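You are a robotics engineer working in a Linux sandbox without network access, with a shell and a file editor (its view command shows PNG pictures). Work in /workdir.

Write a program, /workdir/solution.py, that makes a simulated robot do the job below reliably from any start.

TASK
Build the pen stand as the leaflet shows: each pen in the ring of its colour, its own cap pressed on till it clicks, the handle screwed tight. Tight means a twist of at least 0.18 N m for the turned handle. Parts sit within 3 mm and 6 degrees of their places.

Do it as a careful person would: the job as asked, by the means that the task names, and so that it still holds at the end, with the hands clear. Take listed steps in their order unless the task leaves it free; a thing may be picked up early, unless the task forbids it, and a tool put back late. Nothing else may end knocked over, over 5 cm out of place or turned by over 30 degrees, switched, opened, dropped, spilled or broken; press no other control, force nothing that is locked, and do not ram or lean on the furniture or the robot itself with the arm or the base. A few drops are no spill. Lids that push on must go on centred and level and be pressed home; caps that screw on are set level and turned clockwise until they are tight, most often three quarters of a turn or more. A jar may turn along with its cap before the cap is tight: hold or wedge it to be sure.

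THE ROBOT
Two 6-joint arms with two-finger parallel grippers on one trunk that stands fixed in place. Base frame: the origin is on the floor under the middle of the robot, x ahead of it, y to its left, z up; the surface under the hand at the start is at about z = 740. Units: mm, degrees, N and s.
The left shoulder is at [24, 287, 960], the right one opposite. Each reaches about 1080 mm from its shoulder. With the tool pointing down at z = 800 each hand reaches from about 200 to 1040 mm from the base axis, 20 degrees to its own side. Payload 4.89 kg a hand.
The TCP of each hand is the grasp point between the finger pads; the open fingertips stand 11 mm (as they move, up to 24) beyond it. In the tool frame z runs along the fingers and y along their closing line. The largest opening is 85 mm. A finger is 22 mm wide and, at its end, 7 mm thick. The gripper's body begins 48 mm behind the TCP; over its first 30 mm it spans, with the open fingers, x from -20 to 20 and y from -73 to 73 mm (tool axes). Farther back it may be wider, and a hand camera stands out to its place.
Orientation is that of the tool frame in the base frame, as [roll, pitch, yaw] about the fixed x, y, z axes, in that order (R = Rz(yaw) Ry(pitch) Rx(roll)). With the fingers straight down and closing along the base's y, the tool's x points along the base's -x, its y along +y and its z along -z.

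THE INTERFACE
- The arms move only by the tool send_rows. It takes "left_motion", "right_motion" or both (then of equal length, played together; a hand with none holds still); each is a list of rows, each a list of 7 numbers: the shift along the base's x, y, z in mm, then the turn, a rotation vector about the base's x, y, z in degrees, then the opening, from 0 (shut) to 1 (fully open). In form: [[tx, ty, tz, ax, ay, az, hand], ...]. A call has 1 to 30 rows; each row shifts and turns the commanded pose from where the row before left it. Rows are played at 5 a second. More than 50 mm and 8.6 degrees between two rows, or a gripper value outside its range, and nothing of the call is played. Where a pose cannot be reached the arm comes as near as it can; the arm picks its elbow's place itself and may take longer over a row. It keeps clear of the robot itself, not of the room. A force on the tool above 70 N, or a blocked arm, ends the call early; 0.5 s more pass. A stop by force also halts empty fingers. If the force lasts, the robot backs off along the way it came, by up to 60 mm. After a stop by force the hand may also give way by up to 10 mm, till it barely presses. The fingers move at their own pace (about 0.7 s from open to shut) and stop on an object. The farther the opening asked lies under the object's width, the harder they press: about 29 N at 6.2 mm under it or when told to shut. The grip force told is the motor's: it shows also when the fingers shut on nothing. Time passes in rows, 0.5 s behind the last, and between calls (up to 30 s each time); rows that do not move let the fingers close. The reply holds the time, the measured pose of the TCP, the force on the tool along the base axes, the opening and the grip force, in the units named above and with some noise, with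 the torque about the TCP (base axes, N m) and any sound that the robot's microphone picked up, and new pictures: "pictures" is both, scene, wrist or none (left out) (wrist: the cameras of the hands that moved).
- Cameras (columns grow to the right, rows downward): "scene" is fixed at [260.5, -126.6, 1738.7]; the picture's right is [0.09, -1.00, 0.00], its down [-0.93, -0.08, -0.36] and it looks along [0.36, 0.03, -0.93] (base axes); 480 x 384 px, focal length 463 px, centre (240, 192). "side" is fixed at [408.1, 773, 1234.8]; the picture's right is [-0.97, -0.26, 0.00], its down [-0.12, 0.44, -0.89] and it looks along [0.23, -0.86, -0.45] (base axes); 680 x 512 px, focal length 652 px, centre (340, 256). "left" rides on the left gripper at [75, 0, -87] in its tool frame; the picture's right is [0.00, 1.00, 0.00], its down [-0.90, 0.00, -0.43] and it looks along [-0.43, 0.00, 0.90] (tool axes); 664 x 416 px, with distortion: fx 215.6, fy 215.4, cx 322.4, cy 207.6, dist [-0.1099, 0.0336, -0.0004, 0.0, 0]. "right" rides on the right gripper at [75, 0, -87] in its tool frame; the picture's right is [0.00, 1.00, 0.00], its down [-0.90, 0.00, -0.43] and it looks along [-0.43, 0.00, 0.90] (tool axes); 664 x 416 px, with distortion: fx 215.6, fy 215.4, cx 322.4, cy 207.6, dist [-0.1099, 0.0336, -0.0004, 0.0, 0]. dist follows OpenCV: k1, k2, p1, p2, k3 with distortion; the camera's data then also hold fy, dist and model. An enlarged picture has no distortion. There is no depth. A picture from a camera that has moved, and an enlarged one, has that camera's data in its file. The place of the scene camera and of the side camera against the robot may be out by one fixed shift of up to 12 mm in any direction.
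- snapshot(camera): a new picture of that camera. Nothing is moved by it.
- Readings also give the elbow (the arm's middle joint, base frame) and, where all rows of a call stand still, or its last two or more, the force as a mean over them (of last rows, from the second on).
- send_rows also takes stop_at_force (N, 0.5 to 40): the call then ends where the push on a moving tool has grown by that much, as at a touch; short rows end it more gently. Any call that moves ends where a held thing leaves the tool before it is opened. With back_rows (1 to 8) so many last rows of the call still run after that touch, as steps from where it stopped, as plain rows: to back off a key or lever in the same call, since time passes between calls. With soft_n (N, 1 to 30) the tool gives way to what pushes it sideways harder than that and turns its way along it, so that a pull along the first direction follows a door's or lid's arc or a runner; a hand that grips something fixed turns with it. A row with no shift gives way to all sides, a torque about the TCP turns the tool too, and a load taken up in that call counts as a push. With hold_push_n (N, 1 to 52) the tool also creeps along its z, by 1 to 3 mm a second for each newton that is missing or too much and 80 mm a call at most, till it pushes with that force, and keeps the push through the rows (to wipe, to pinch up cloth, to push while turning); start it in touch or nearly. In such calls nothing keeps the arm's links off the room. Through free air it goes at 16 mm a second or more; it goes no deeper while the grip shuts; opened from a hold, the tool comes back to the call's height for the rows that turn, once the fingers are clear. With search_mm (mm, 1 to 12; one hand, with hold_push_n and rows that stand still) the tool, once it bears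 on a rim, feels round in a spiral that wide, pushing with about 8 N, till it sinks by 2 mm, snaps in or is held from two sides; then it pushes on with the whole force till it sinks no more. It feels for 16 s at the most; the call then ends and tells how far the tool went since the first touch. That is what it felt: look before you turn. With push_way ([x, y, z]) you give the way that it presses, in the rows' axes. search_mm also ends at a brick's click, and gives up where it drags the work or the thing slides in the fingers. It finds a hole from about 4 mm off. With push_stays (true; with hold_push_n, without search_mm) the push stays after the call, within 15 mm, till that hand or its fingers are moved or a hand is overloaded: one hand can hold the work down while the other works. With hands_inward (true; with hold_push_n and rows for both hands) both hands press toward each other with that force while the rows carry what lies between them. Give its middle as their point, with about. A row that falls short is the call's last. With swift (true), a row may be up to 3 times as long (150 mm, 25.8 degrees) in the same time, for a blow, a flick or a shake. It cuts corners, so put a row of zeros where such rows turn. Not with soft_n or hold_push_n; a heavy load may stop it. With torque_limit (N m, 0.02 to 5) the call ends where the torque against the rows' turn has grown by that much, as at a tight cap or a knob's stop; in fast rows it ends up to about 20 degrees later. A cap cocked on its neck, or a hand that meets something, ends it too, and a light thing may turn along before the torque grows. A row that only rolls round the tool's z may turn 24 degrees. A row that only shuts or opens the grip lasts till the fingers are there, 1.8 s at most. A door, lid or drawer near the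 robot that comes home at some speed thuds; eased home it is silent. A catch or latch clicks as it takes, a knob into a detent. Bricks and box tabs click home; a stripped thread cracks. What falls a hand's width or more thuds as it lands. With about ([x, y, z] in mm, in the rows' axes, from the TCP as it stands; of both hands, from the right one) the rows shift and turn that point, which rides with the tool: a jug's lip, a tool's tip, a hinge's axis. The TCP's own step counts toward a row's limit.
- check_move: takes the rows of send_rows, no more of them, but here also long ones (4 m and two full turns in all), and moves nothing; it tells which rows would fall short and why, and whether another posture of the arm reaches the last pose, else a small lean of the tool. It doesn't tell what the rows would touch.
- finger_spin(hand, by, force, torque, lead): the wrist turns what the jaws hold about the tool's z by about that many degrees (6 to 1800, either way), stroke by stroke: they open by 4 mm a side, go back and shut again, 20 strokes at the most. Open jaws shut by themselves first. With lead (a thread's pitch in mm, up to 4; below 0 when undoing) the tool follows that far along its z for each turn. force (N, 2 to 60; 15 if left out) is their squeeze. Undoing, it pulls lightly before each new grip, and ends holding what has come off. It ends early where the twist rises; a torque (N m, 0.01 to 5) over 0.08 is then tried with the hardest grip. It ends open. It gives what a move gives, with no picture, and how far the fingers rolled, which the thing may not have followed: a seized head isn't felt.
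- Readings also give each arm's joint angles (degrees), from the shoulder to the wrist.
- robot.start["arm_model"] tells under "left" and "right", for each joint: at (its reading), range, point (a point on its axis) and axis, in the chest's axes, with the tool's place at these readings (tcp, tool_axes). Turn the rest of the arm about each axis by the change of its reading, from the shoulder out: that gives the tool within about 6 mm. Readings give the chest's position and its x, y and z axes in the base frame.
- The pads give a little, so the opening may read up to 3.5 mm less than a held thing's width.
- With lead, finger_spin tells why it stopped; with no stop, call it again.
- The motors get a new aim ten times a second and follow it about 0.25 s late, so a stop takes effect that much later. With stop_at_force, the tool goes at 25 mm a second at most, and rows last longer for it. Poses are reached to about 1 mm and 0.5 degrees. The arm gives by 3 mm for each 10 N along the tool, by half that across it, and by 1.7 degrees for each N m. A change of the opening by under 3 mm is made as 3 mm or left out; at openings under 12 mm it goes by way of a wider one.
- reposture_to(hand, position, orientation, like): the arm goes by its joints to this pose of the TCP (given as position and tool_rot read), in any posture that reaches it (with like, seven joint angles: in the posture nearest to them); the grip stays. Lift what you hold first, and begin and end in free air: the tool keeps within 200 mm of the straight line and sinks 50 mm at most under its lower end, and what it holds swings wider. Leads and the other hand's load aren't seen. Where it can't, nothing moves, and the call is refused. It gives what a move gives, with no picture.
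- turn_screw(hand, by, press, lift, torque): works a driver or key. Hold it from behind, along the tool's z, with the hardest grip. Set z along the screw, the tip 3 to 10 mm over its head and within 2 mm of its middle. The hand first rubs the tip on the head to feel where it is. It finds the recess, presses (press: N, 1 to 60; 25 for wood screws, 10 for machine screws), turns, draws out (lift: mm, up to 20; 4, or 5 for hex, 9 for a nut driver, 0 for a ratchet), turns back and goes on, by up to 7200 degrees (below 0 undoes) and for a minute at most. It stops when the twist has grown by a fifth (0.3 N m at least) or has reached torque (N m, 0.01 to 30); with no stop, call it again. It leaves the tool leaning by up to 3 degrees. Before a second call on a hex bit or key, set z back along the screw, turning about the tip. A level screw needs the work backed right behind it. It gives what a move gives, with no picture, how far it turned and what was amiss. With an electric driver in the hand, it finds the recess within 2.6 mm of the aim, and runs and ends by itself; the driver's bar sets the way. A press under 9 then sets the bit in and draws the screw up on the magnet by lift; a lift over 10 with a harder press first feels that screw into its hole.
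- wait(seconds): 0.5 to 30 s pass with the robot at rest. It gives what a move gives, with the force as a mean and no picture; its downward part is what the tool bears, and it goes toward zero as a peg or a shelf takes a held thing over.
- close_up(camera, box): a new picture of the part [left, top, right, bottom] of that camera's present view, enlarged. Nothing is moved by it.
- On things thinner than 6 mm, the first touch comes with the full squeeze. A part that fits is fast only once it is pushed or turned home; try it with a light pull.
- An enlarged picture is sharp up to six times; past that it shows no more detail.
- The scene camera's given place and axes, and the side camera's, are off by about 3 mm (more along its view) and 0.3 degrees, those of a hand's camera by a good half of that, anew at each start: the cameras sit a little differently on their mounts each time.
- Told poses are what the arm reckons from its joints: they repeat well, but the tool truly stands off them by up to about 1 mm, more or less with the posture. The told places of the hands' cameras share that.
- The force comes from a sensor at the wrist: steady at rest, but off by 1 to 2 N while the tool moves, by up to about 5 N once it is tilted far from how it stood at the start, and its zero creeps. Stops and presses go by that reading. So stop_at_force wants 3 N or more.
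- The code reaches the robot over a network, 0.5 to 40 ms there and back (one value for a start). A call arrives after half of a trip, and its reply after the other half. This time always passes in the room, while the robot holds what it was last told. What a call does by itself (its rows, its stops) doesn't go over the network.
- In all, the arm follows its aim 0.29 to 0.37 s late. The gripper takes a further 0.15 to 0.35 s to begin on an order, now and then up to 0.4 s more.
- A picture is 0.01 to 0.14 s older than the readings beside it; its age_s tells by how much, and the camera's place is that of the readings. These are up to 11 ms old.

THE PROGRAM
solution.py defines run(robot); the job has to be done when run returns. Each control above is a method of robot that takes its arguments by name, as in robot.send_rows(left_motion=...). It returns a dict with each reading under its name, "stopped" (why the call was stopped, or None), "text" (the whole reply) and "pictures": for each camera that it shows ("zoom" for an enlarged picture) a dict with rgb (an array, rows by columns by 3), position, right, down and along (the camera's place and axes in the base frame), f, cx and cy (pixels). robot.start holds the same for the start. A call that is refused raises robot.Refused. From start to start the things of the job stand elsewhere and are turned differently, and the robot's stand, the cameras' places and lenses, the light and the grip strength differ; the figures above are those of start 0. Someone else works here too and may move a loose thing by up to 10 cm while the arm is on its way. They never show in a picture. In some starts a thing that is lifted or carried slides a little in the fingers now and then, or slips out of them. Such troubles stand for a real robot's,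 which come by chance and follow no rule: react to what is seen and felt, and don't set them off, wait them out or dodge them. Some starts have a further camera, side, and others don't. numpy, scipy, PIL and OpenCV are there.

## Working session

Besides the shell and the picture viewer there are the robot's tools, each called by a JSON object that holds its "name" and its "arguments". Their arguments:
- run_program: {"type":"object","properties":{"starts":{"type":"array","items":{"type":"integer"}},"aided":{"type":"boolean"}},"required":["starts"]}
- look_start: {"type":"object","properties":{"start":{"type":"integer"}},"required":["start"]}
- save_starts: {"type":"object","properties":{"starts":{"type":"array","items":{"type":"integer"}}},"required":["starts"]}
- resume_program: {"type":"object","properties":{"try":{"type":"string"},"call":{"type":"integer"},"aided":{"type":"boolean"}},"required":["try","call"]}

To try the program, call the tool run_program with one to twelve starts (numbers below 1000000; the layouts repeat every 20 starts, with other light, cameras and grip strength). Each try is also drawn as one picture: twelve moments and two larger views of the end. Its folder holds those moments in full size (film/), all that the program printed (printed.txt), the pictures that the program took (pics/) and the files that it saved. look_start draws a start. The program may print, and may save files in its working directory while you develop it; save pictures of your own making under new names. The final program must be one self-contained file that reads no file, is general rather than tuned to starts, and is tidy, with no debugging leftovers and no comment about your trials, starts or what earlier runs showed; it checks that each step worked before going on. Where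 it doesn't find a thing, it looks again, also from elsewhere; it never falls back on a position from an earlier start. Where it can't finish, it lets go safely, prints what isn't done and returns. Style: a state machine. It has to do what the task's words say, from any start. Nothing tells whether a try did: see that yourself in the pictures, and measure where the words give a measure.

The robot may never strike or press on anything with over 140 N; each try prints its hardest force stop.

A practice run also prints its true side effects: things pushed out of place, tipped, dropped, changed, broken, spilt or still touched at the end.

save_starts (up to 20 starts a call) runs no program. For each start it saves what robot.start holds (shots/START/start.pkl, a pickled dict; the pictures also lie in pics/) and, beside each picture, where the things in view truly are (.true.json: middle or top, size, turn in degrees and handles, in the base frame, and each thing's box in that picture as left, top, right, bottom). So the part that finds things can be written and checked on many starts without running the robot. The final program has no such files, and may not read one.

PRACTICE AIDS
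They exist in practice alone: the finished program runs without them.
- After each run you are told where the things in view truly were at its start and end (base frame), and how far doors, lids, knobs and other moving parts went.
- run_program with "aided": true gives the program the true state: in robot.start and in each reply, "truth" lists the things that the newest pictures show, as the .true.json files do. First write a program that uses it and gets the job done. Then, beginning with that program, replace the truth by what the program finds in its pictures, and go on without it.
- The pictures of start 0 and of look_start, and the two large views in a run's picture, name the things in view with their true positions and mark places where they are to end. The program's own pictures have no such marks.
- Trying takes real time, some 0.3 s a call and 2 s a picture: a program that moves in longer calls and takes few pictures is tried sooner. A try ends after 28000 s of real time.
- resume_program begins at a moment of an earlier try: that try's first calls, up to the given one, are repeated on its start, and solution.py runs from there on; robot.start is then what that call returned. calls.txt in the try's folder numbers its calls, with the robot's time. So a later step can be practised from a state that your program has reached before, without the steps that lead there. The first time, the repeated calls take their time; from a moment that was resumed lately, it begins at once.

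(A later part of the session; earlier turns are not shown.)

```bash
cd /workdir && cat src/30_arm.py src/40_stand.py
```

```text
# ------------------------------------------------------------------ the robot

class Arm:
    """One arm: its readings, its kinematics and the rows that take it to a pose."""

    JOINTS = (0, 1, 3, 4, 5, 6)

    def __init__(self, name, readings):
        self.name = name
        self.side = 1.0 if name == "left" else -1.0
        self.readings = readings
        self.eye = Eye()
        self.lens = None  # the camera's last whole picture
        self.seat = None  # the camera's told pose in the tool's axes
        self.model = {k: np.array(v, float) for k, v in readings["arm_model"][name].items()}
        self.opening = float(np.clip(self.width / FULL_WIDTH, 0, 1))
        self.load = None  # the part that it holds, in the tool's axes

    def read(self, what):
        return np.array(self.readings[f"{self.name}_{what}"], float)

    @property
    def place(self):
        return self.read("position") + self.eye.offset

    @property
    def axes(self):
        roll, pitch, yaw = self.read("tool_rot")
        return turn(UP * yaw) @ turn(Y * pitch) @ turn(X * roll)

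    @property
    def width(self):
        return float(self.read("grip_width"))

    @property
    def pose(self):
        return self.place, self.axes

    def take(self, part):
        """Notes that the hand holds a part which is at this pose."""
        self.load = part.moved(-self.place @ self.axes, self.axes.T)

    def held(self):
        return self.load.moved(*self.pose)

    def body(self):
        """Points of the hand and its load, in the tool's axes."""
        if self.load is not None:
            return np.vstack([hand_points(self.width), self.load.skin(23)])
        return np.vstack([hand_points(self.width), hand_points(self.opening * FULL_WIDTH)])

    def view(self, picture):
        view = View(picture, self.eye)
        view.leave_out_hand(*self.pose, self.width)
        return view

    def forward(self, joints):
        """The tool's pose at these joint angles, and its derivatives per radian."""
        model, axes, shift, lines = self.model, np.eye(3), np.zeros(3), []
        for j in self.JOINTS:
            axis, point = axes @ model["axis"][j], axes @ model["point"][j] + shift
            step = turn(axis * (joints[j] - model["at"][j]))
            axes, shift = step @ axes, step @ (shift - point) + point
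            lines.append((axis, point))
        tcp = axes @ model["tcp"] + shift
        axis, point = np.array(lines).transpose(1, 0, 2)
        slopes = np.vstack([np.cross(axis, tcp - point).T, axis.T])
        return tcp + self.readings["chest position"], axes @ model["tool_axes"].T, slopes

    def follow(self, joints, poses):
        """The joint angles after passing through the poses, or None if one is out of reach."""
        joints, active = joints.copy(), list(self.JOINTS)
        low, high = (self.model["range"][active] + [3, -3]).T
        low[2] += 6
        for place, axes in poses:
            for _ in range(8):
                now, now_axes, slopes = self.forward(joints)
                error = np.append(place - now, np.radians(turn_of(axes @ now_axes.T)))
                if length(error[:3]) < 1 and length(error[3:]) < 0.01:
                    break
                step = np.degrees(np.linalg.lstsq(slopes, error, rcond=None)[0])
                joints[active] += step * min(1.0, 20 / (np.abs(step).max() + 1e-9))
            else:
                return None
            if np.any(joints[active] < low) or np.any(joints[active] > high):
                return None
        return joints

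    def way(self, start, goal, joints, step=45.0, least=1):
        """Poses on a straight line, turning the way round that the wrist allows."""
        (lean, yaw), (goal_lean, goal_yaw) = lean_and_yaw(start[1]), lean_and_yaw(goal[1])
        short = wrap(goal_yaw - yaw)
        for spin in (short, short - np.copysign(360, short)):
            count = int(np.ceil(max(least, length(goal[0] - start[0]) / step,
                                    (length(goal_lean - lean) + abs(spin)) / 8)))
            poses = [(start[0] + (goal[0] - start[0]) * t,
                      turn(lean + (goal_lean - lean) * t) @ downward(yaw + spin * t))
                     for t in np.arange(1, count + 1) / count]
            reached = self.follow(joints, poses)
            if reached is not None:
                return poses, reached
        raise Trouble(f"the {self.name} arm cannot reach {np.rint(goal[0])}")

    def reaches(self, *stops):
        try:
            self.rows(stops)
        except Trouble:
            return False
        return True

    def rows(self, stops, step=45.0, least=1):
        """Rows that lead through the poses, with a pause at each corner."""
        pose, joints, rows = self.pose, self.read("joint angles"), []
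        for stop in stops:
            poses, joints = self.way(pose, stop, joints, step, least)
            rows += self.still(2 if rows else 0)
            for following in poses:
                rows.append(self.row(following[0] - pose[0], turn_of(following[1] @ pose[1].T)))
                pose = following
        return rows

    def row(self, shift=(0, 0, 0), spin=(0, 0, 0)):
        return [*map(float, shift), *map(float, spin), self.opening]

    def still(self, count):
        return [self.row()] * count


class Rig:
    """The robot's controls, with the newest readings."""

    def __init__(self, robot):
        self.robot = robot
        self.readings = dict(robot.start)
        self.arms = [Arm(name, self.readings) for name in ("left", "right")]

    def other(self, arm):
        return self.arms[1 - self.arms.index(arm)]

    def call(self, control, **arguments):
        try:
            reply = getattr(self.robot, control)(**arguments)
        except self.robot.Refused as refusal:
            raise Trouble(f"{control} was refused: {refusal}") from refusal
        self.readings.update({k: v for k, v in reply.items() if k != "pictures"})
        return reply

    def play(self, arm, rows, **options):
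        """Plays rows until they end or are stopped. Gives the last reply."""
        for first in range(0, len(rows), 30):
            motion = {f"{arm.name}_motion": rows[first:first + 30]}
            reply = self.call("send_rows", **motion, **options)
            if reply["stopped"]:
                break
        return reply

    def move(self, arm, *stops, step=45.0, least=1):
        """Moves through free air, and checks that the hand got there."""
        reply = self.play(arm, arm.rows(stops, step, least) + arm.still(1))
        if reply["stopped"]:
            raise Trouble(f"the {arm.name} arm was stopped: {reply['stopped']}")
        place, axes = stops[-1]
        if length(arm.place - place) > 8 or length(turn_of(arm.axes @ axes.T)) > 4:
            raise Trouble(f"the {arm.name} hand did not get to {np.rint(place)}")

    def feel(self, arm, pose, force=5.0, step=2.5):
        """Moves slowly to a pose. Tells whether a touch ended the move."""
        return bool(self.play(arm, arm.rows([pose], step), stop_at_force=force)["stopped"])

    def grip(self, arm, width):
        """Drives the fingers to a width and gives the width that they came to."""
        arm.opening = float(np.clip(width / FULL_WIDTH, 0, 1))
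        self.play(arm, arm.still(2))
        return arm.width

    def picture(self, arm):
        """The whole view of a hand's camera."""
        arm.lens = self.call("snapshot", camera=arm.name)["pictures"][arm.name]
        place, axes = arm.read("position"), arm.axes
        told = frame(arm.lens["along"], arm.lens["right"])
        arm.seat = (arm.lens["position"] - place) @ axes, axes.T @ told
        return arm.view(arm.lens)

    def close_up(self, arm, points):
        """An enlarged picture from a hand's camera that holds these points."""
        if arm.lens is None:
            self.picture(arm)
        right, _, along = (arm.axes @ arm.seat[1]).T
        place = arm.read("position") + arm.axes @ arm.seat[0]
        lens = View(dict(arm.lens, position=place, right=right, along=along), arm.eye)
        pixels = np.clip(lens.project(points), 0, lens.size)
        low, high = pixels.min(0), pixels.max(0)
        share = np.max((high - low) / lens.size)
        if share > 0.75:
            return self.picture(arm)
        half = lens.size * max(share, 1 / 5) / 2
        middle = np.clip((low + high) / 2, half, lens.size - half)
        box = [int(round(v)) for v in (*(middle - half), *(middle + half))]
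        return arm.view(self.call("close_up", camera=arm.name, box=box)["pictures"]["zoom"])


# ------------------------------------------------------------------ the base

def level_grid(low, high, step, z):
    xs, ys = np.arange(low[0], high[0], step), np.arange(low[1], high[1], step)
    return np.stack(np.meshgrid(xs, ys, [z], indexing="ij"), -1)[:, :, 0]


def spot_base(view, z):
    """Seeks seven coloured rings on a circle. Gives the score, the middle and a ring's bearing."""
    step = 2.0
    grid = level_grid((250, -500), (1000, 500), step, z)
    pixels = view.project(grid)
    tint = tint_of(sample(view.rgb, pixels) + 6.0)
    radius = np.hypot(*np.mgrid[-12:13, -12:13]) * step
    ring = np.float32((radius > 9.5) & (radius < 15.5))
    around = np.float32((radius > 18.5) & (radius < 22.5))
    contrast = np.linalg.norm(cv2.filter2D(tint, -1, ring / ring.sum() - around / around.sum()),
                              axis=-1)
    contrast = np.sqrt(np.minimum(contrast, 0.2) / 0.2) * view.shows(pixels)
    best = (0.0, grid[0, 0], 0.0)
    for phase in np.arange(0, RING_STEP, 2.0):
        shifts = np.rint(heading(phase + RING_STEP * np.arange(7)) * RING_CIRCLE / step)
        score = sum(np.roll(contrast, (-int(i), -int(j)), (0, 1)) for i, j, _ in shifts) / 7
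        index = np.unravel_index(np.argmax(score), score.shape)
        if score[index] > best[0]:
            best = (float(score[index]), grid[index], float(phase))
    return best


def steps_in(profiles, span):
    """Where each row falls from 1 to 0, in samples, and how cleanly it does so."""
    total = np.pad(np.cumsum(profiles, 1), ((0, 0), (1, 0)))
    inside = total[:, span:-span] - total[:, :-2 * span]
    outside = total[:, 2 * span:] - total[:, span:-span]
    best, rows = np.argmax(inside - outside, 1), np.arange(len(profiles))
    inside, outside = inside[rows, best], outside[rows, best]
    return best + inside + outside - 0.5, (inside - outside) / span


class Base:
    """The pose of the base: the middle of its top face, and the bearing of ring 0."""

    def __init__(self, centre, phase):
        self.centre = np.array(centre, float)
        self.phase = float(phase)

    def rings(self):
        return self.centre + RING_CIRCLE * heading(self.phase + RING_STEP * np.arange(7))

    def corners(self):
        return self.centre + BASE_RADIUS * heading(np.arange(0, 360, 30))

    def ring_colours(self, view):
        spokes = heading(np.arange(0, 360, 10))
        pixels = view.project(self.rings()[:, None] + 12.7 * spokes)
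        return np.median(sample(view.rgb, pixels), axis=1)

    def ring_edges(self, view, covers=()):
        """Points on the rings' rims, as ring numbers and rays in the camera's axes."""
        spokes, radii = heading(np.arange(0, 360, 8)), np.arange(10.0, 24.1, 0.25)
        numbers, edges = [], []
        for number, middle in enumerate(self.rings()):
            points = middle + spokes[:, None] * radii[:, None]
            pixels = view.project(points)
            free = view.shows(pixels).all(1)
            for part in covers:
                free &= ~part.hides(view, points[:, 8::16], 1.5).any(1)
            if free.sum() < 6:
                continue
            tint = tint_of(sample(view.rgb, pixels[free]))
            ring, wood = np.median(tint[:, 10:18], (0, 1)), np.median(tint[:, 40:46], (0, 1))
            if length(ring - wood) < 0.035:
                continue
            share = np.clip((tint - wood) @ (ring - wood) / length(ring - wood) ** 2, 0, 1)
            index, clean = steps_in(share, 6)
            found = middle + spokes[free] * (radii[0] + 0.25 * index)[:, None]
            edges.extend(found[clean > 0.55])
            numbers.extend([number] * int(np.sum(clean > 0.55)))
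        rays = (np.reshape(edges, (-1, 3)) - view.place) @ view.axes
        return np.array(numbers, int), unit(rays)

    def fitted(self, views, covers=(), calibrate=False):
        """The base as these views show it, or None. Calibrating also corrects their camera."""
        base, eye = self, views[0].eye
        for _ in range(3):
            edges = [base.ring_edges(view, covers) for view in views]

            def misses(p):
                if calibrate:
                    eye.mount = p[5:].copy()
                rings, result = Base(p[:3], p[3]).rings(), []
                for view, (numbers, rays) in zip(views, edges):
                    view.correct()
                    rays = rays @ view.axes.T
                    points = view.place + rays * ((p[2] - view.place[2]) / rays[:, 2:])
                    result.append(np.linalg.norm(points - rings[numbers], axis=1) - p[4])
                return np.concatenate(result)

            def costs(p):
                expected = [(p[2] - self.centre[2]) * (0.3 if calibrate else 30),
                            (p[4] - RING_RADIUS) * 10]
                mount = p[5:] * np.repeat([1.0, 12.0], 3) if calibrate else []
                return np.concatenate([np.tanh(misses(p) / 3) * 3, expected, mount])

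            if len({n for numbers, _ in edges for n in numbers}) < 4:
                return None
            guess = np.concatenate([base.centre, [base.phase, RING_RADIUS],
                                    eye.mount if calibrate else []])
            weights = robust_weights(misses(guess), 0.4, len(costs(guess)))
            best = least_squares(lambda p: costs(p) * weights, guess, method="lm").x
            good = np.abs(misses(best)) < 0.8
            base = Base(best[:3], best[3])
        return base if good.sum() > 50 and good.mean() > 0.7 else None


def robust_weights(misses, least, count):
    """Weights that mute stray misses, padded with ones up to count."""
    limit = max(least, 2.5 * float(np.median(np.abs(misses))))
    return np.pad(1 / np.sqrt(1 + (misses / limit) ** 4), (0, count - len(misses)),
                  constant_values=1.0)
```

```bash
cd /workdir && cat src/45_part.py
```

```text
# ------------------------------------------------------------------ the parts

class Shape:
    """A solid of revolution, made of convex pieces that are lists of (station, radius).

    Stations run from the middle of the part towards its foot, the end that goes down.
    Painted pieces show the part's colour; the others are white or clear.
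    """

    def __init__(self, name, painted, plain, seat, entry, grip, hold, width):
        self.name = name
        self.painted = [np.array(piece, float) for piece in painted]
        self.pieces = self.painted + [np.array(piece, float) for piece in plain]
        self.seat = seat    # level of the middle in the finished stand
        self.entry = entry  # level of the first thing that the foot meets on its way there
        self.hold = hold    # station of the pads' middle in a grip from the side
        self.grip = grip    # station of the fingertips in a grip from the top
        self.width = width  # what the fingers span in that grip
        self.top = min(piece[0, 0] for piece in self.pieces)
        self.foot = max(piece[-1, 0] for piece in self.pieces)
        self.skin = np.vstack([self.surface(piece) for piece in self.pieces])

    @staticmethod
    def surface(piece, step=0.7):
        corners = np.vstack([[piece[0, 0], 0], piece, [piece[-1, 0], 0]])
        points = []
        for a, b in zip(corners, corners[1:]):
            for station, radius in np.linspace(a, b, int(length(b - a) / step) + 2):
                count = int(2 * np.pi * radius / step) + 1
                points.append(heading(np.arange(count) * 360 / count) * radius + UP * station)
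        return np.vstack(points)

    def radius(self, station):
        """The radius of the painted body at a station."""
        return max(np.interp(station, *piece.T, left=0, right=0) for piece in self.painted)

    def spine(self):
        """Stations along the part, and how deep inside its painted outline each of them lies."""
        ends = np.array([piece[[0, -1], 0] for piece in self.painted if piece[:, 1].max() > 5])
        first, last = ends.min(), ends.max()
        stations = list(np.linspace(first + 5, last - 5, 7))
        depths = [min(self.radius(s), s - first, last - s) for s in stations]
        beyond = 1.5 * self.radius(0)
        return np.append(stations, [first - beyond, last + beyond]), np.append(depths, [0, 0])


SLEEVE = Shape("sleeve", [[(-20, 11.8), (20, 11.8)]], [],
               seat=19, entry=ROD_TOP, hold=11, grip=-2, width=23.5)
DISC = Shape("disc", [[(-8, 14), (8, 14)]], [[(8, 66), (13, 66)]],
             seat=52, entry=ROD_TOP, hold=0, grip=4, width=27.3)
PEN = Shape("pen", [[(-27, 8), (61, 8)], [(-61, 1.2), (-59.5, 2.2), (-55, 2.7)]],
            [[(-55, 3.4), (-41, 6.6), (-27, 6.6)]],
            seat=48, entry=DISC_TOP, hold=12, grip=-7, width=16)
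CAP = Shape("cap", [[(-20.2, 7.7), (-19, 8.6), (20.2, 8.6)]], [],
            seat=95.5, entry=NIB_TOP, hold=11, grip=-2, width=17.5)
HANDLE = Shape("handle", [[(-58, 8), (-55, 11.5), (-49, 14), (-30, 14), (-21, 8)],
                          [(-21, 7.8), (32, 7.6)], [(32, 7.6), (44, 11), (58, 11)]], [],
               seat=118, entry=ROD_TOP, hold=0, grip=-27, width=27.3)
NIB = -57.5    # station of the middle of a pen's nib
HOLLOW = 0.3   # an end of a cap that is darker within by more than this is its mouth


class Part:
    """A part of the kit, with what is known of its pose."""

    def __init__(self, shape, colour="brown", centre=None, axis=None):
        self.shape, self.colour = shape, colour
        self.centre, self.axis = centre, axis
        self.mark = None  # for the disc: the direction of one of its holes
        self.held = False
        self.support = np.zeros((1, 2))

    def __str__(self):
        return self.shape.name if self.colour == "brown" else f"{self.colour} {self.shape.name}"

    def at(self, centre, axis):
        other = copy.copy(self)
        other.centre, other.axis = np.array(centre, float), unit(axis)
        return other

    def moved(self, shift, rotation):
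        """The part after a rotation about the origin and then a shift."""
        other = self.at(rotation @ self.centre + shift, rotation @ self.axis)
        other.mark = None if self.mark is None else rotation @ self.mark
        return other

    def take_pose(self, other):
        self.centre, self.axis, self.mark = other.centre, other.axis, other.mark

    def reversed(self):
        return self.at(self.centre, -self.axis)

    def station(self, station):
        return self.centre + self.axis * station

    def standing(self):
        return self.axis[2] < -0.85

    def skin(self, every=1):
        return self.centre + self.shape.skin[::every] @ np.array([*across(self.axis), self.axis])

    def rims(self, piece, grow=0.0):
        spokes = heading(np.arange(0, 360, 10))[:, :2] @ np.array(across(self.axis))
        stations = piece[:, 0].copy()
        stations[[0, -1]] += [-grow, grow]
        points = self.axis * stations[:, None, None] + spokes * (piece[:, 1, None, None] + grow)
        return self.centre + points.reshape(-1, 3)

    def solid(self):
        """The pieces that cannot be seen through."""
        return self.shape.painted if self.shape is DISC else self.shape.pieces

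    def bounds(self, grow):
        return np.vstack([self.rims(piece, grow) for piece in self.solid()])

    def hides(self, view, points, grow, pieces=None):
        """Which of the points lie inside the part's outline in a view."""
        pixels = view.project(points)
        hidden = np.zeros(pixels.shape[:-1], bool)
        for piece in self.solid() if pieces is None else pieces:
            hull = cv2.convexHull(np.float32(view.project(self.rims(piece, grow))))[:, 0]
            sides = np.roll(hull, -1, 0) - hull
            inward = np.column_stack([-sides[:, 1], sides[:, 0]])
            hidden |= np.all(pixels @ inward.T >= np.sum(hull * inward, 1), axis=-1)
        return hidden

    def outline(self, view, spacing=1.8):
        """Points of the part on its painted outline, and the outward normals in the picture."""
        points, normals = [], []
        for piece in self.shape.painted:
            rims = self.rims(piece)
            order = cv2.convexHull(np.float32(view.project(rims)), returnPoints=False)[:, 0]
            corners = rims[np.append(order, order[0])]
            sides = np.diff(view.project(corners), axis=0)
            run = np.append(0, np.cumsum(np.linalg.norm(sides, axis=1)))
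            count = np.clip(run[-1] / view.scale(corners[0]) / spacing, 8, 200)
            marks = (np.arange(int(count)) + 0.5) * run[-1] / int(count)
            spots = np.column_stack([np.interp(marks, run, c) for c in corners.T])
            sides = sides[np.clip(np.searchsorted(run, marks) - 1, 0, len(sides) - 1)]
            free = ~self.hides(view, spots, 0.8, [p for p in self.solid() if p is not piece])
            points.append(spots[free])
            normals.append(unit(sides[free, ::-1] * [1, -1]))
        return np.vstack(points), np.vstack(normals)

    def edges(self, view, reach, covers):
        """Outline points, their normals, pixels per mm, and how far out the real edge lies."""
        points, normals = self.outline(view)
        free = view.shows(view.project(points))
        stations = (points - self.centre) @ self.axis
        for end, station in ((-1, self.shape.painted[0][0, 0]), (1, self.shape.foot)):
            # An end face that is seen at a low angle mirrors the table.
            if 0 < unit(view.place - self.station(station)) @ self.axis * end < 0.5:
                free &= np.abs(stations - station) > 1.5
        if self.shape is PEN and self.standing() and not self.held:
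            free &= stations < self.shape.foot - 30
        for cover in covers:
            free &= ~cover.hides(view, points, 1.0)
        points, normals = points[free], normals[free]
        scale = view.scale(points)
        pixel = 4 / view.scale(self.centre)
        span = int(np.clip(2.5 * pixel, 5, 14))
        offsets = np.arange(-4 * reach - span - 4, 4 * reach + span + 5) / 4
        rays = (normals * scale[:, None])[:, None] * offsets[:, None]
        rgb = sample(view.smooth, view.project(points)[:, None] + rays)
        index, clean = steps_in(likeness(balanced_tones(rgb, view.eye.gains), self.colour), span)

        # Sheen pales the rim of a round part, so its true edge may lie beyond its colour.
        gap = int(np.clip(pixel, 1, 6))
        rgb = np.log(np.pad(rgb, ((0, 0), (gap, gap), (0, 0)), "edge") + 12)
        change = rgb[:, 2 * gap:] - rgb[:, :-2 * gap]
        change = np.linalg.norm(change - 0.5 * change.mean(-1, keepdims=True), axis=-1)
        beyond = np.arange(len(offsets)) - index[:, None]
        window = np.exp(-(beyond / np.where(beyond < 0, 3 + pixel, 10 + pixel)) ** 4)
        found = clean > 0.4
        if self.shape is PEN and self.held:
            # Where sheen or the label takes all the colour, any sharp edge nearby will do.
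            window[~found] = np.exp(-(offsets / reach) ** 2)
            found |= np.max(change * window, axis=1) > 0.1
        change *= window
        change = np.maximum(change - 0.8 * change.max(1, keepdims=True), 0) + 1e-9
        change *= np.abs(np.arange(len(offsets)) - np.argmax(change, 1)[:, None]) <= 2 * gap
        return points, normals, scale, np.where(found, change @ offsets / change.sum(1), np.nan)

    def fitted(self, views, play=(10, 10, 10), tilt=(20, 20), axes=None, covers=()):
        """The part as the views show it, starting from its present pose.

        play and tilt tell how far it may have shifted along and turned about the axes
        given. The result's support tells for each view how many outline points met an
        edge, and of how many.
        """
        axes = np.eye(3) if axes is None else axes
        first = frame(self.axis, axes[:, 0] if abs(axes[:, 0] @ self.axis) < 0.8 else axes[:, 2])
        pivots = first[:, :2].T
        spread = np.concatenate([play, tilt, [0.25], np.repeat([v.doubt for v in views], 2)])
        state, part = np.zeros(len(spread)), self
        for reach in (7, 5, 3, 2, 2):
            slopes, misses, shares = [], [], []
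            for number, view in enumerate(views):
                points, normals, scale, out = part.edges(view, reach, covers)
                moves = [np.tile(a, (len(points), 1)) for a in axes.T]
                moves += [np.cross(np.radians(p), points - part.centre) for p in pivots]
                block = np.zeros((len(points), len(state)))
                for column, move in enumerate(moves):
                    drift = view.project(points + move) - view.project(points)
                    block[:, column] = np.sum(drift * normals, 1) / scale
                block[:, 5] = 1
                block[:, 6 + 2 * number:8 + 2 * number] = normals
                noise = 0.35 + 0.7 / scale
                miss = out - block[:, 5:] @ state[5:]
                shares.append((np.sum(np.abs(miss) < 1.5 * noise), len(miss)))
                limit = np.maximum(1.5 * noise, 0.6 * (reach - 2))
                weight = np.nan_to_num(1 / noise / np.sqrt(1 + (miss / limit) ** 4))
                slopes.append(block * weight[:, None])
                misses.append(np.nan_to_num(miss) * weight)
            state += np.linalg.lstsq(np.vstack([*slopes, np.diag(1 / spread)]),
                                     np.concatenate([*misses, -state / spread]), rcond=None)[0]
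            part = self.at(self.centre + axes @ state[:3], turn(state[3:5] @ pivots) @ self.axis)
        part.support = np.array(shares)
        return part

    def quality(self):
        """The share of the outline that the views bear out."""
        met, sought = self.support.sum(0)
        return met / max(sought, 20 * len(self.support) ** 0.5)

    def hollowness(self, views, end):
        """How much darker an end face is within than at its rim, or None if no view shows it."""
        ratios = []
        for view in views:
            if unit(view.place - self.station(end * self.shape.foot)) @ self.axis * end < 0.25:
                continue
            part = self.fitted([view], (0.5, 0.5, 0.5), (1, 1))
            face = part.station(end * self.shape.foot)
            near, side, _ = frame(part.axis, view.place - face).T

            def light(radius, bearings):
                spots = face + radius * heading(bearings)[:, :2] @ np.array([side, near])
                return float(np.median(sample(view.smooth, view.project(spots)).sum(-1)))

            if part.quality() > 0.5:
                rim = min(light(7.5, b + np.arange(-20, 21, 5)) for b in (0, 180))
                ratios.append(1 - light(4.0, np.arange(0, 360, 15)) / (rim + 1))
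        return float(np.mean(ratios)) if ratios else None

    def hole_mark(self, views):
        """The direction of one of the disc's holes, their contrast, and how clear the answer is."""
        first, second, _ = frame(-self.axis, X).T
        phases = np.arange(100) * RING_STEP / 100
        plane = np.array([first, second])
        holes = heading(phases[:, None] + RING_STEP * np.arange(7))[..., :2] @ plane * RING_CIRCLE
        spokes = heading(np.arange(0, 360, 15))[:, :2] @ plane
        score = np.zeros(len(phases))
        for view in views:
            middles = self.station(10.5) + holes[:, :, None]
            within, around = (np.log(sample(view.smooth, view.project(middles + r * spokes)) + 12)
                              for r in (7.0, 10.5))
            contrast = np.linalg.norm(np.median(around - within, axis=2), axis=-1)
            seen = view.shows(view.project(middles[:, :, 0]))
            score += np.sum(np.minimum(contrast, 0.12) * seen, axis=1)
        contrast = score.max()
        score -= np.median(score)
        offsets = wrap(phases - phases[np.argmax(score)], RING_STEP)
        weights = np.maximum(score - 0.5 * score.max(), 0) * (np.abs(offsets) < 8) + 1e-9
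        phase = phases[np.argmax(score)] + np.average(offsets, weights=weights)
        rival = max(score[np.abs(offsets) > 10].max(), 0.02)
        return heading(phase)[:2] @ plane, float(contrast), float(score.max() / rival)

    def tilted_to_holes(self, views):
        """The disc with the tilt at which its holes stand out most."""
        best = self.at(self.centre, -UP)
        for step in (7.0, 3.5, 1.7):
            tilts = [best.at(best.centre, turn(step * way) @ best.axis)
                     for way in (0 * UP, *heading(np.arange(0, 360, 60)))]
            best = max(tilts, key=lambda disc: disc.hole_mark(views)[1])
        return best


def depth_map(view, colour, blanks):
    """The least and the most pixels from the edge of the colour's patches, negative outside.

    Where the view is blocked or blanked out, the map holds NaN.
    """
    known = view.without(blanks)
    mask = np.uint8(view.mask(colour) > 0.45) * known
    mask = cv2.morphologyEx(mask, cv2.MORPH_CLOSE, np.ones((3, 3), np.uint8))
    for contour in cv2.findContours(mask, cv2.RETR_EXTERNAL, cv2.CHAIN_APPROX_SIMPLE)[0]:
        if colour == "brown" and cv2.contourArea(contour) < 1500:
            cv2.drawContours(mask, [contour], 0, 1, -1)
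    least, most, outside = (np.minimum(cv2.distanceTransform(image, cv2.DIST_L2, 5), 200)
                            for image in (mask, mask | (1 - known), 1 - mask))
    depth = np.dstack([least - outside, most - outside])
    depth[known == 0] = np.nan
    return depth


def likely_poses(part, views, blanks, relief, ways):
    """Rough poses at which the part would cover patches of its colour, the likeliest first.

    Each comes with its match, from 0 to 1, and with the views that show it best.
    """
    maps = [depth_map(view, part.colour, blanks) for view in views]
    seeds, levels = [np.zeros((0, 3))], relief.heights.min() + np.arange(8, 98, 4)
    for view, depth in zip(views, maps):
        depth = np.nan_to_num(depth[..., 0])
        pixels = np.argwhere((depth > 1.5) & (depth >= cv2.dilate(depth, np.ones((3, 3))) - 0.6))
        pixels = pixels[np.unique(pixels // 3 @ [1000, 1], return_index=True)[1], ::-1]
        if len(pixels):
            points = view.on_level(pixels, levels[:, None, None])
            seeds.append(points[relief.spans(points) & (relief.gaps(points) > 3)
                                & (relief.gaps(points, 8.0) < part.shape.foot + 6)])
    seeds = np.vstack(seeds)
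    seeds = seeds[np.unique(np.rint(seeds / 3) @ [1e6, 1e3, 1], return_index=True)[1]]

    def matches(middles, offsets, depths):
        """How well the points lie as deep in the colour as they should: by view, and in all."""
        fits, weights = [], []
        for view, depth in zip(views, maps):
            scale = view.scale(middles)
            least, most = np.moveaxis(sample(depth, view.project(middles + offsets)), -1, 0)
            gap = np.maximum(0.7 * (least / scale - depths), (depths - most / scale) * (depths > 0))
            weight = np.minimum(scale, 1.0) * np.isfinite(gap)
            fit = (depths > 0) - np.clip(np.nan_to_num(gap) / 9, 0, 1)
            fits.append(np.sum(weight * fit, -1))
            weights.append(np.sum(weight * (depths > 0), -1))
        return np.array(fits), np.sum(fits, 0) / (np.sum(weights, 0) + 1.2 * np.sum(depths > 0))

    _, match = matches(seeds[:, None], 0, np.array([part.shape.radius(0)]))
    chosen = []
    while len(chosen) < 250 and len(match) and match.max() > 0.15:
        near = np.flatnonzero(np.linalg.norm(seeds - seeds[np.argmax(match)], axis=1) < 20)
        chosen += [i for i in near[np.argsort(-match[near])[:25]] if match[i] > 0.15]
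        match[near] = 0
    if not chosen:
        return
    seeds = seeds[chosen]
    stations, depths = part.shape.spine()
    fits, match = matches(seeds[:, None, None], ways[:, None] * stations[:, None], depths)
    while match.max() > 0.2:
        seed, way = np.unravel_index(np.argmax(match), match.shape)
        order = np.argsort(-fits[:, seed, way])[:4]
        yield (match[seed, way], part.at(seeds[seed], ways[way]),
               [views[i] for i in order if fits[i, seed, way] > 0.5])
        near = np.linalg.norm(seeds - seeds[seed], axis=1) < 14
        match[np.ix_(near, ways @ ways[way] > 0.7)] = 0


def nib_rays(view, colour, z):
    """Rays to the patches of a colour that would have the size of a nib at a level."""
    mask = np.uint8(view.mask(colour) > 0.5) * view.open
    _, _, stats, middles = cv2.connectedComponentsWithStats(mask)
    stats, middles = stats[1:], middles[1:]
    if not len(middles):
        return np.zeros((0, 3))
    areas = stats[:, cv2.CC_STAT_AREA] / view.scale(view.on_level(middles, z)) ** 2
    solid = sample(view.mask(colour), middles) > 0.7
    return view.rays(middles)[(areas > 6) & (areas < 70) & solid]


def find_nib(views, colour, near, reach):
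    """The middle of a nib within reach of a point, if two views agree on one."""
    rays = [nib_rays(view, colour, near[2]) for view in views]
    places = np.vstack([np.tile(view.place, (len(r), 1)) for view, r in zip(views, rays)])
    numbers, rays = np.repeat(np.arange(len(views)), [len(r) for r in rays]), np.vstack(rays)
    squares = np.eye(3) - rays[:, :, None] * rays[:, None]
    feet = np.einsum("nij,nj->ni", squares, places)
    first, second = np.nonzero(np.triu((rays @ rays.T < 0.95) & (numbers[:, None] != numbers)))
    points = np.linalg.solve(squares[first] + squares[second],
                             (feet[first] + feet[second])[..., None])[..., 0]
    points = points[np.all(np.abs(points - near) < reach, axis=1)]
    misses = np.linalg.norm(np.einsum("nij,pj->pni", squares, points) - feet, axis=-1)
    if not len(points):
        return None
    met = misses[np.argmax(np.sum(np.maximum(1 - (misses / 2.5) ** 2, 0), axis=1))] < 2.5
    if len(set(numbers[met])) < 2:
        return None
    return np.linalg.solve(squares[met].sum(0), feet[met].sum(0))
```

```bash
cd /workdir && cat src/50_scene.py
```

```text
# ------------------------------------------------------------------ the work place

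def placed(points, pose):
    """Points of a thing that stands at pose = (x, y, z, yaw). The pose may be an array of them."""
    pose = np.asarray(pose, float)[..., None, :]
    ahead = heading(pose[..., 3])
    points = np.asarray(points, float)
    return (pose[..., :3] + points[:, :1] * ahead + points[:, 1:2] * np.cross(UP, ahead)
            + points[:, 2:] * UP)


def corners(half_x, half_y, z=0.0):
    return np.array([(-half_x, -half_y, z), (half_x, -half_y, z),
                     (half_x, half_y, z), (-half_x, half_y, z)], float)


def fit_sides(views, images, sides, guess, spans, coarse, thick=False):
    """Finds the pose at which images are brighter inside a thing's sides than outside.

    Each side is (start, end, outward) in the thing's own axes; that of a thick thing counts
    only where its face is not seen. Gives the pose and the contrast of each side.
    """
    pose, spans = np.array(guess, float), np.array(spans, float)
    for step in coarse / 2.0 ** np.arange(int(np.log2(coarse / 0.7)) + 1):
        steps = np.array([step, step, 1.0, step / 5])
        counts = np.ceil(spans / steps)
        ranges = [np.arange(-n, n + 1) * s for n, s in zip(counts, steps)]
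        poses = pose + np.array(list(itertools.product(*ranges)))
        contrasts = []
        for start, end, outward in sides:
            line, inset = np.linspace(start, end, 14)[1:-1], max(step, 1.5) * np.array(outward)
            inner, outer = placed(line - inset, poses), placed(line + inset, poses)
            total, count = 0.0, 4.0
            for view, image in zip(views, images):
                within, beyond = view.project(inner), view.project(outer)
                change = sample(image, within) - sample(image, beyond)
                seen = view.shows(within) & view.shows(beyond)
                if thick:
                    seen &= np.sum((view.place - outer) * unit(outer - inner), -1) < 25
                total, count = total + np.where(seen, change, 0).sum(1), count + seen.sum(1)
            contrasts.append(total / count)
        best = np.argmax(np.sum(np.sqrt(np.maximum(contrasts, 0)), axis=0))
        pose, spans = poses[best], steps * 1.4 * (spans > 0)
    return pose, np.array(contrasts)[:, best]


class Relief:
    """The height of the highest thing over each cell of a grid."""

    def __init__(self, points, border, step, level):
        points = np.reshape(points, (-1, 3))[:, :2]
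        self.low, self.step = points.min(0) - border, step
        size = np.ceil((points.max(0) + border - self.low) / step).astype(int) + 1
        self.heights = np.full(size, level, np.float32)
        self.grown = {}

    def cells(self, points):
        return np.rint((points[..., :2] - self.low) / self.step).astype(int)

    def spans(self, points):
        cells = self.cells(points)
        return np.all((cells >= 0) & (cells < self.heights.shape), axis=-1)

    def add_block(self, outline):
        mask = np.zeros(self.heights.shape, np.uint8)
        cv2.fillConvexPoly(mask, np.int32(self.cells(outline)[:, ::-1]), 1)
        np.maximum(self.heights, outline[0, 2], out=self.heights, where=mask > 0)

    def add_post(self, top, radius):
        self.add_block(top + radius * heading(np.arange(0, 360, 10)))

    def add_points(self, points):
        points = points[self.spans(points)]
        np.maximum.at(self.heights, tuple(self.cells(points).T), np.float32(points[:, 2]))

    def add_leaflet(self, pose):
        x, y = np.indices(self.heights.shape) * self.step + (self.low - pose[:2])[:, None, None]
        ahead = heading(pose[3])
        behind, aside = x * ahead[0] + y * ahead[1] + 3, y * ahead[0] - x * ahead[1]
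        rise = np.clip(behind / np.tan(np.radians(LEAFLET_LEAN)), 0, LEAFLET_HEIGHT)
        rise *= np.abs(aside) < LEAFLET_WIDTH / 2 + 4
        self.heights = np.maximum(self.heights, np.float32(pose[2] + rise))

    def gaps(self, points, margin=0.0):
        """How far points are above everything within the margin around them."""
        if margin not in self.grown:
            reach = margin / self.step
            disc = np.hypot(*np.mgrid[-int(reach):int(reach) + 1, -int(reach):int(reach) + 1])
            self.grown[margin] = cv2.dilate(self.heights, np.uint8(disc <= reach + 0.3))
        cells = np.clip(self.cells(points), 0, np.array(self.heights.shape) - 1)
        return points[..., 2] - self.grown[margin][cells[..., 0], cells[..., 1]]

    def clearance(self, points):
        """How much room there is about points whose lowest may keep just above the ground."""
        room, rise = 0.0, 0.3 * (points[:, 2] - points[:, 2].min())
        for margin in (1.0, 2.0, 3.5, 5.5, 9.0):
            if np.any(self.gaps(points, margin) < 1.4 + np.minimum(rise, margin)):
                break
            room = margin
        return room


class Scene:
    """What is known of the table: the base, the tray, the leaflet and the parts."""

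    def __init__(self, base):
        self.base = base
        self.ring_names = []
        self.tray = None
        self.leaflet = None
        self.steps = [[Part(SLEEVE)], [Part(DISC)], [Part(PEN, c) for c in COLOURS],
                      [Part(CAP, c) for c in COLOURS], [Part(HANDLE)]]
        self.parts = [part for step in self.steps for part in step]
        self.done = []

    def level(self, level):
        return self.base.centre[2] + level

    def home(self, part):
        """The part as it sits in the finished stand."""
        spot = self.base.centre
        if part.colour != "brown":
            spot = self.base.rings()[self.ring_names.index(part.colour)]
        return part.at(spot + UP * part.shape.seat, -UP)

    def others(self, *parts):
        """The parts that are known to stand or lie somewhere, but for these."""
        return [p for p in self.parts if p.centre is not None and not p.held and p not in parts]

    def loose(self):
        return [p for p in self.parts if p not in self.done]

    def move_base(self, base):
        """Takes a new pose for the base and for what is built on it."""
        rotation = turn(UP * (base.phase - self.base.phase))
        for part in self.done:
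            part.take_pose(part.moved(base.centre - rotation @ self.base.centre, rotation))
        self.base = base

    def racks(self):
        return [placed(corners(depth, width, height) + [x, y, 0], self.tray)
                for x, y, depth, width, height in TRAY_RACKS]

    def relief(self, points, border, step, parts):
        """The relief around some points, with the fixed things and the given parts."""
        relief = Relief(points, border, step, self.level(TABLE_LEVEL))
        if self.tray is not None:
            for outline in [placed(corners(*TRAY_HALF), self.tray), *self.racks()]:
                relief.add_block(outline)
            for x, y, radius, height in TRAY_PEGS:
                relief.add_post(placed([(x, y, height)], self.tray)[0], radius)
        if self.leaflet is not None:
            relief.add_leaflet(self.leaflet)
        relief.add_post(self.base.centre, BASE_RADIUS + 1)
        relief.add_post(self.base.centre + UP * ROD_TOP, 3.5)
        for part in parts:
            relief.add_points(part.skin())
        return relief

    def find_tray(self, views):
        box = corners(*TRAY_HALF)
        sides = list(zip(box, np.roll(box, -1, 0), (-Y, X, Y, -X)))
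        images = [view.mask("wood") for view in views]
        guess = [*self.base.centre[:2], self.level(TRAY_LEVEL), 0]
        pose, contrasts = fit_sides(views, images, sides, guess, (140, 110, 0, 14), 14, True)
        self.tray = pose if np.sum(contrasts > 0.15) >= 3 else None

    def find_leaflet(self, views):
        left, right = np.array([(5, side * LEAFLET_WIDTH / 2, 10) for side in (1, -1)])
        rise = np.array([np.tan(np.radians(LEAFLET_LEAN)), 0, 1]) * 90
        sides = [(right, left, -X), (left, left + rise, Y), (right, right + rise, -Y)]
        images = [np.log(view.smooth[..., 2] + 10) for view in views]
        pose = [*self.base.centre[:2] + [260, 0], self.level(TABLE_LEVEL), 0]
        pose, _ = fit_sides(views, images, sides[:1], pose, (150, 0, 0, 14), 5)
        pose, contrasts = fit_sides(views, images, sides, pose, (5, 230, 0, 1), 5)
        self.leaflet = pose if contrasts[0] > 0.05 else None

    def lookalikes(self, part):
        """Outlines of known things that may show the same colour as a part."""
        things = [p.bounds(2.0) for p in self.others(part) if p.colour == part.colour]
        if self.leaflet is not None:
            for y in np.linspace(-0.4, 0.4, 5) * LEAFLET_WIDTH:
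                for low, high in ((0, 90), (90, 180), (180, LEAFLET_HEIGHT)):
                    strip = [(0.54 * z, y + dy, z) for z in (low, high) for dy in (-44, 44)]
                    things.append(placed(strip, self.leaflet))
        spokes = heading(np.arange(0, 360, 20))
        if part.colour != "brown":
            return things + [self.home(part).centre - UP * part.shape.seat + 19 * spokes]
        things += [ring + 13 * spokes for ring in self.base.rings()]
        if self.tray is not None:
            things += [np.vstack([rack, rack * [1, 1, 0] + UP * self.tray[2]])
                       for rack in self.racks()]
        return things

    def rests(self, part, there):
        """Whether a part that is there would have something under it."""
        skin = there.skin(5)
        gaps = self.relief(there.centre, 90, 2.0, self.others(part)).gaps(skin, 4.0)
        return gaps.min() < 8 and skin[:, 2].min() > self.level(TABLE_LEVEL) - 12

    def covers(self, part, there):
        """The things that may hide a part that is there, or be mistaken for its edge."""
        return [p for p in self.others(part) if length(p.centre - there.centre) < 170
                and (p.standing() or p.colour == part.colour)]

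    def seek(self, part, views):
        """Looks for the part anywhere in the views. Tells whether it was found."""
        ways = [-UP]
        if part.shape is not DISC:
            ways += [UP] + [unit(heading(float(b)) + UP * rise) for b in range(0, 360, 10)
                            for rise in (0.0, 0.35, -0.35)]
        tilt = (1, 1) if part.shape is DISC else (10, 10)
        relief = self.relief(self.base.centre + corners(*WORK_HALF), 0, 4.0,
                             [p for p in self.done if p.shape is DISC])
        guesses = likely_poses(part, views, self.lookalikes(part), relief, np.array(ways))
        best, score = None, 0.13
        for match, guess, showing in itertools.islice(guesses, 6):
            if match < score:
                break
            if len(showing) > 1:
                found = guess.fitted(showing, tilt=tilt, covers=self.covers(part, guess))
                match *= found.quality()
                if part.shape is DISC:
                    match *= min(0.5 + found.hole_mark(showing)[2] / 10, 1)
                if match > score and self.rests(part, found):
                    best, score = found, match
        if best is not None:
            part.take_pose(best)
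            part.score = score
        return best is not None

    def find_in_racks(self, pens, views):
        """Tells by the colours over the racks' sockets which pen stands in which."""
        centres = placed([(x, y, PEN.foot) for x, y in TRAY_SOCKETS], self.tray)
        points = centres[:, None] - UP * np.array([NIB, NIB + 1, -24, -16, -6])[:, None]
        votes = np.zeros((len(pens), len(centres)))
        for view in views:
            pixels = view.project(points)
            for pen, vote in zip(pens, votes):
                mask = view.mask(pen.colour) * view.without(self.lookalikes(pen))
                vote += np.sqrt(sample(mask, pixels).mean(-1))
        for row, column in zip(*linear_sum_assignment(np.maximum(votes, 1.0), maximize=True)):
            pens[row].score = votes[row, column]
            if votes[row, column] > 1.0:
                pens[row].centre, pens[row].axis = centres[column], -UP

    def update(self, views):
        """Finds all that is not yet built in, from the start. Gives the parts that it missed."""
        if self.tray is None:
            self.find_tray(views)
        if self.leaflet is None:
            self.find_leaflet(views)
        for part in self.loose():
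            part.centre = None
        if self.tray is not None:
            self.find_in_racks([p for p in self.loose() if p.shape is PEN], views)
        for shape in (CAP, PEN, HANDLE, DISC, SLEEVE):
            for part in self.loose():
                if part.shape is shape and part.centre is None:
                    self.seek(part, views)
        return [part for part in self.parts if part.centre is None]

    def settled(self, part):
        """The part as it would rest on the ground, if it all but lies or stands flat on it."""
        ground = part.centre[2] - self.relief(part.centre, 10, 1.0, []).gaps(part.centre, 2.0)
        if abs(part.axis[2]) > 0.99:
            height, axis = part.shape.foot, part.axis * UP
        elif abs(part.axis[2]) < 0.16:
            radii = [piece[:, 1].max() for piece in part.shape.painted if piece[:, 1].max() > 5]
            height, axis = (radii[0] + radii[-1]) / 2, part.axis * [1, 1, 0]
        else:
            return None
        if abs(part.centre[2] - ground - height) > 4:
            return None
        return part.at([*part.centre[:2], ground + height], axis)

    def refit(self, part, views):
        """Corrects the pose of a loose part by close views. Tells whether they show it."""
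        if part.shape is PEN and part.standing():
            nib = find_nib(views, part.colour, part.station(NIB), (9, 9, 16))
            if nib is not None:
                part.centre = nib - part.axis * NIB
            return nib is not None
        covers = self.covers(part, part)
        guesses = [part, part.reversed()] if part.shape in (PEN, HANDLE) else [part]
        tilt = (1, 1) if part.shape is DISC else (15, 15)
        found = max((guess.fitted(views, tilt=tilt, covers=covers) for guess in guesses),
                    key=Part.quality)
        if found.quality() < 0.5:
            return False
        if part.shape is DISC:
            found = found.tilted_to_holes(views)
        flat = self.settled(found)
        if flat is not None:
            found = flat.fitted(views, (5, 5, 0.01), (0.01, 0.01 if flat.axis[2] else 10),
                                covers=covers)
        part.take_pose(found)
        return True

    def study(self, part, views):
        """Learns from close views all that is needed to take a part. Tells whether it could."""
        if not (self.refit(part, views) or self.seek(part, views) and self.refit(part, views)):
            return False
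        for other in self.others(part, *self.done):
            if sum(view.shows(view.project(other.bounds(0))).all() for view in views) > 1:
                self.refit(other, views)
        if part.shape is DISC:
            part.mark, _, clarity = part.hole_mark(views)
            return clarity > 4
        if part.shape is CAP:
            signs = [end * np.clip(hollow - HOLLOW, -0.2, 0.2) for end in (1, -1)
                     if (hollow := part.hollowness(views, end)) is not None]
            if sum(signs) < 0:
                part.axis = -part.axis
            return abs(sum(signs)) > 0.15
        return True

    def shift_of(self, part, view):
        """How far a last view shows a part to be off its known place; None if it is gone."""
        if part.shape is PEN and part.standing():
            nib = part.station(NIB)
            rays = nib_rays(view, part.colour, nib[2])
            shifts = view.place + rays * (nib[2] - view.place[2]) / rays[:, 2:] - nib
            shift = min(shifts, key=length, default=None)
        else:
            covers = [p for p in self.covers(part, part) if str(p) != str(part)]
            found = part.fitted([view], (1.5, 1.5, 0.01), (1, 1), covers=covers)
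            shift = found.centre - part.centre if found.quality() > 0.4 else None
        return shift if shift is not None and length(shift) < 4 else None

    def in_place(self, part, views):
        """Whether the views show a part at its place in the stand."""
        home = self.home(part)
        if part.shape is PEN:
            return find_nib(views, part.colour, home.station(NIB), (6, 6, 4)) is not None
        covers = [p for p in self.done if p is not part and p.shape is not SLEEVE]
        found = home.fitted(views, (4, 4, 6), (1, 1), covers=covers)
        off = found.centre - home.centre
        return found.quality() > 0.35 and length(off[:2]) < 5 and abs(off[2]) < 3.5
```

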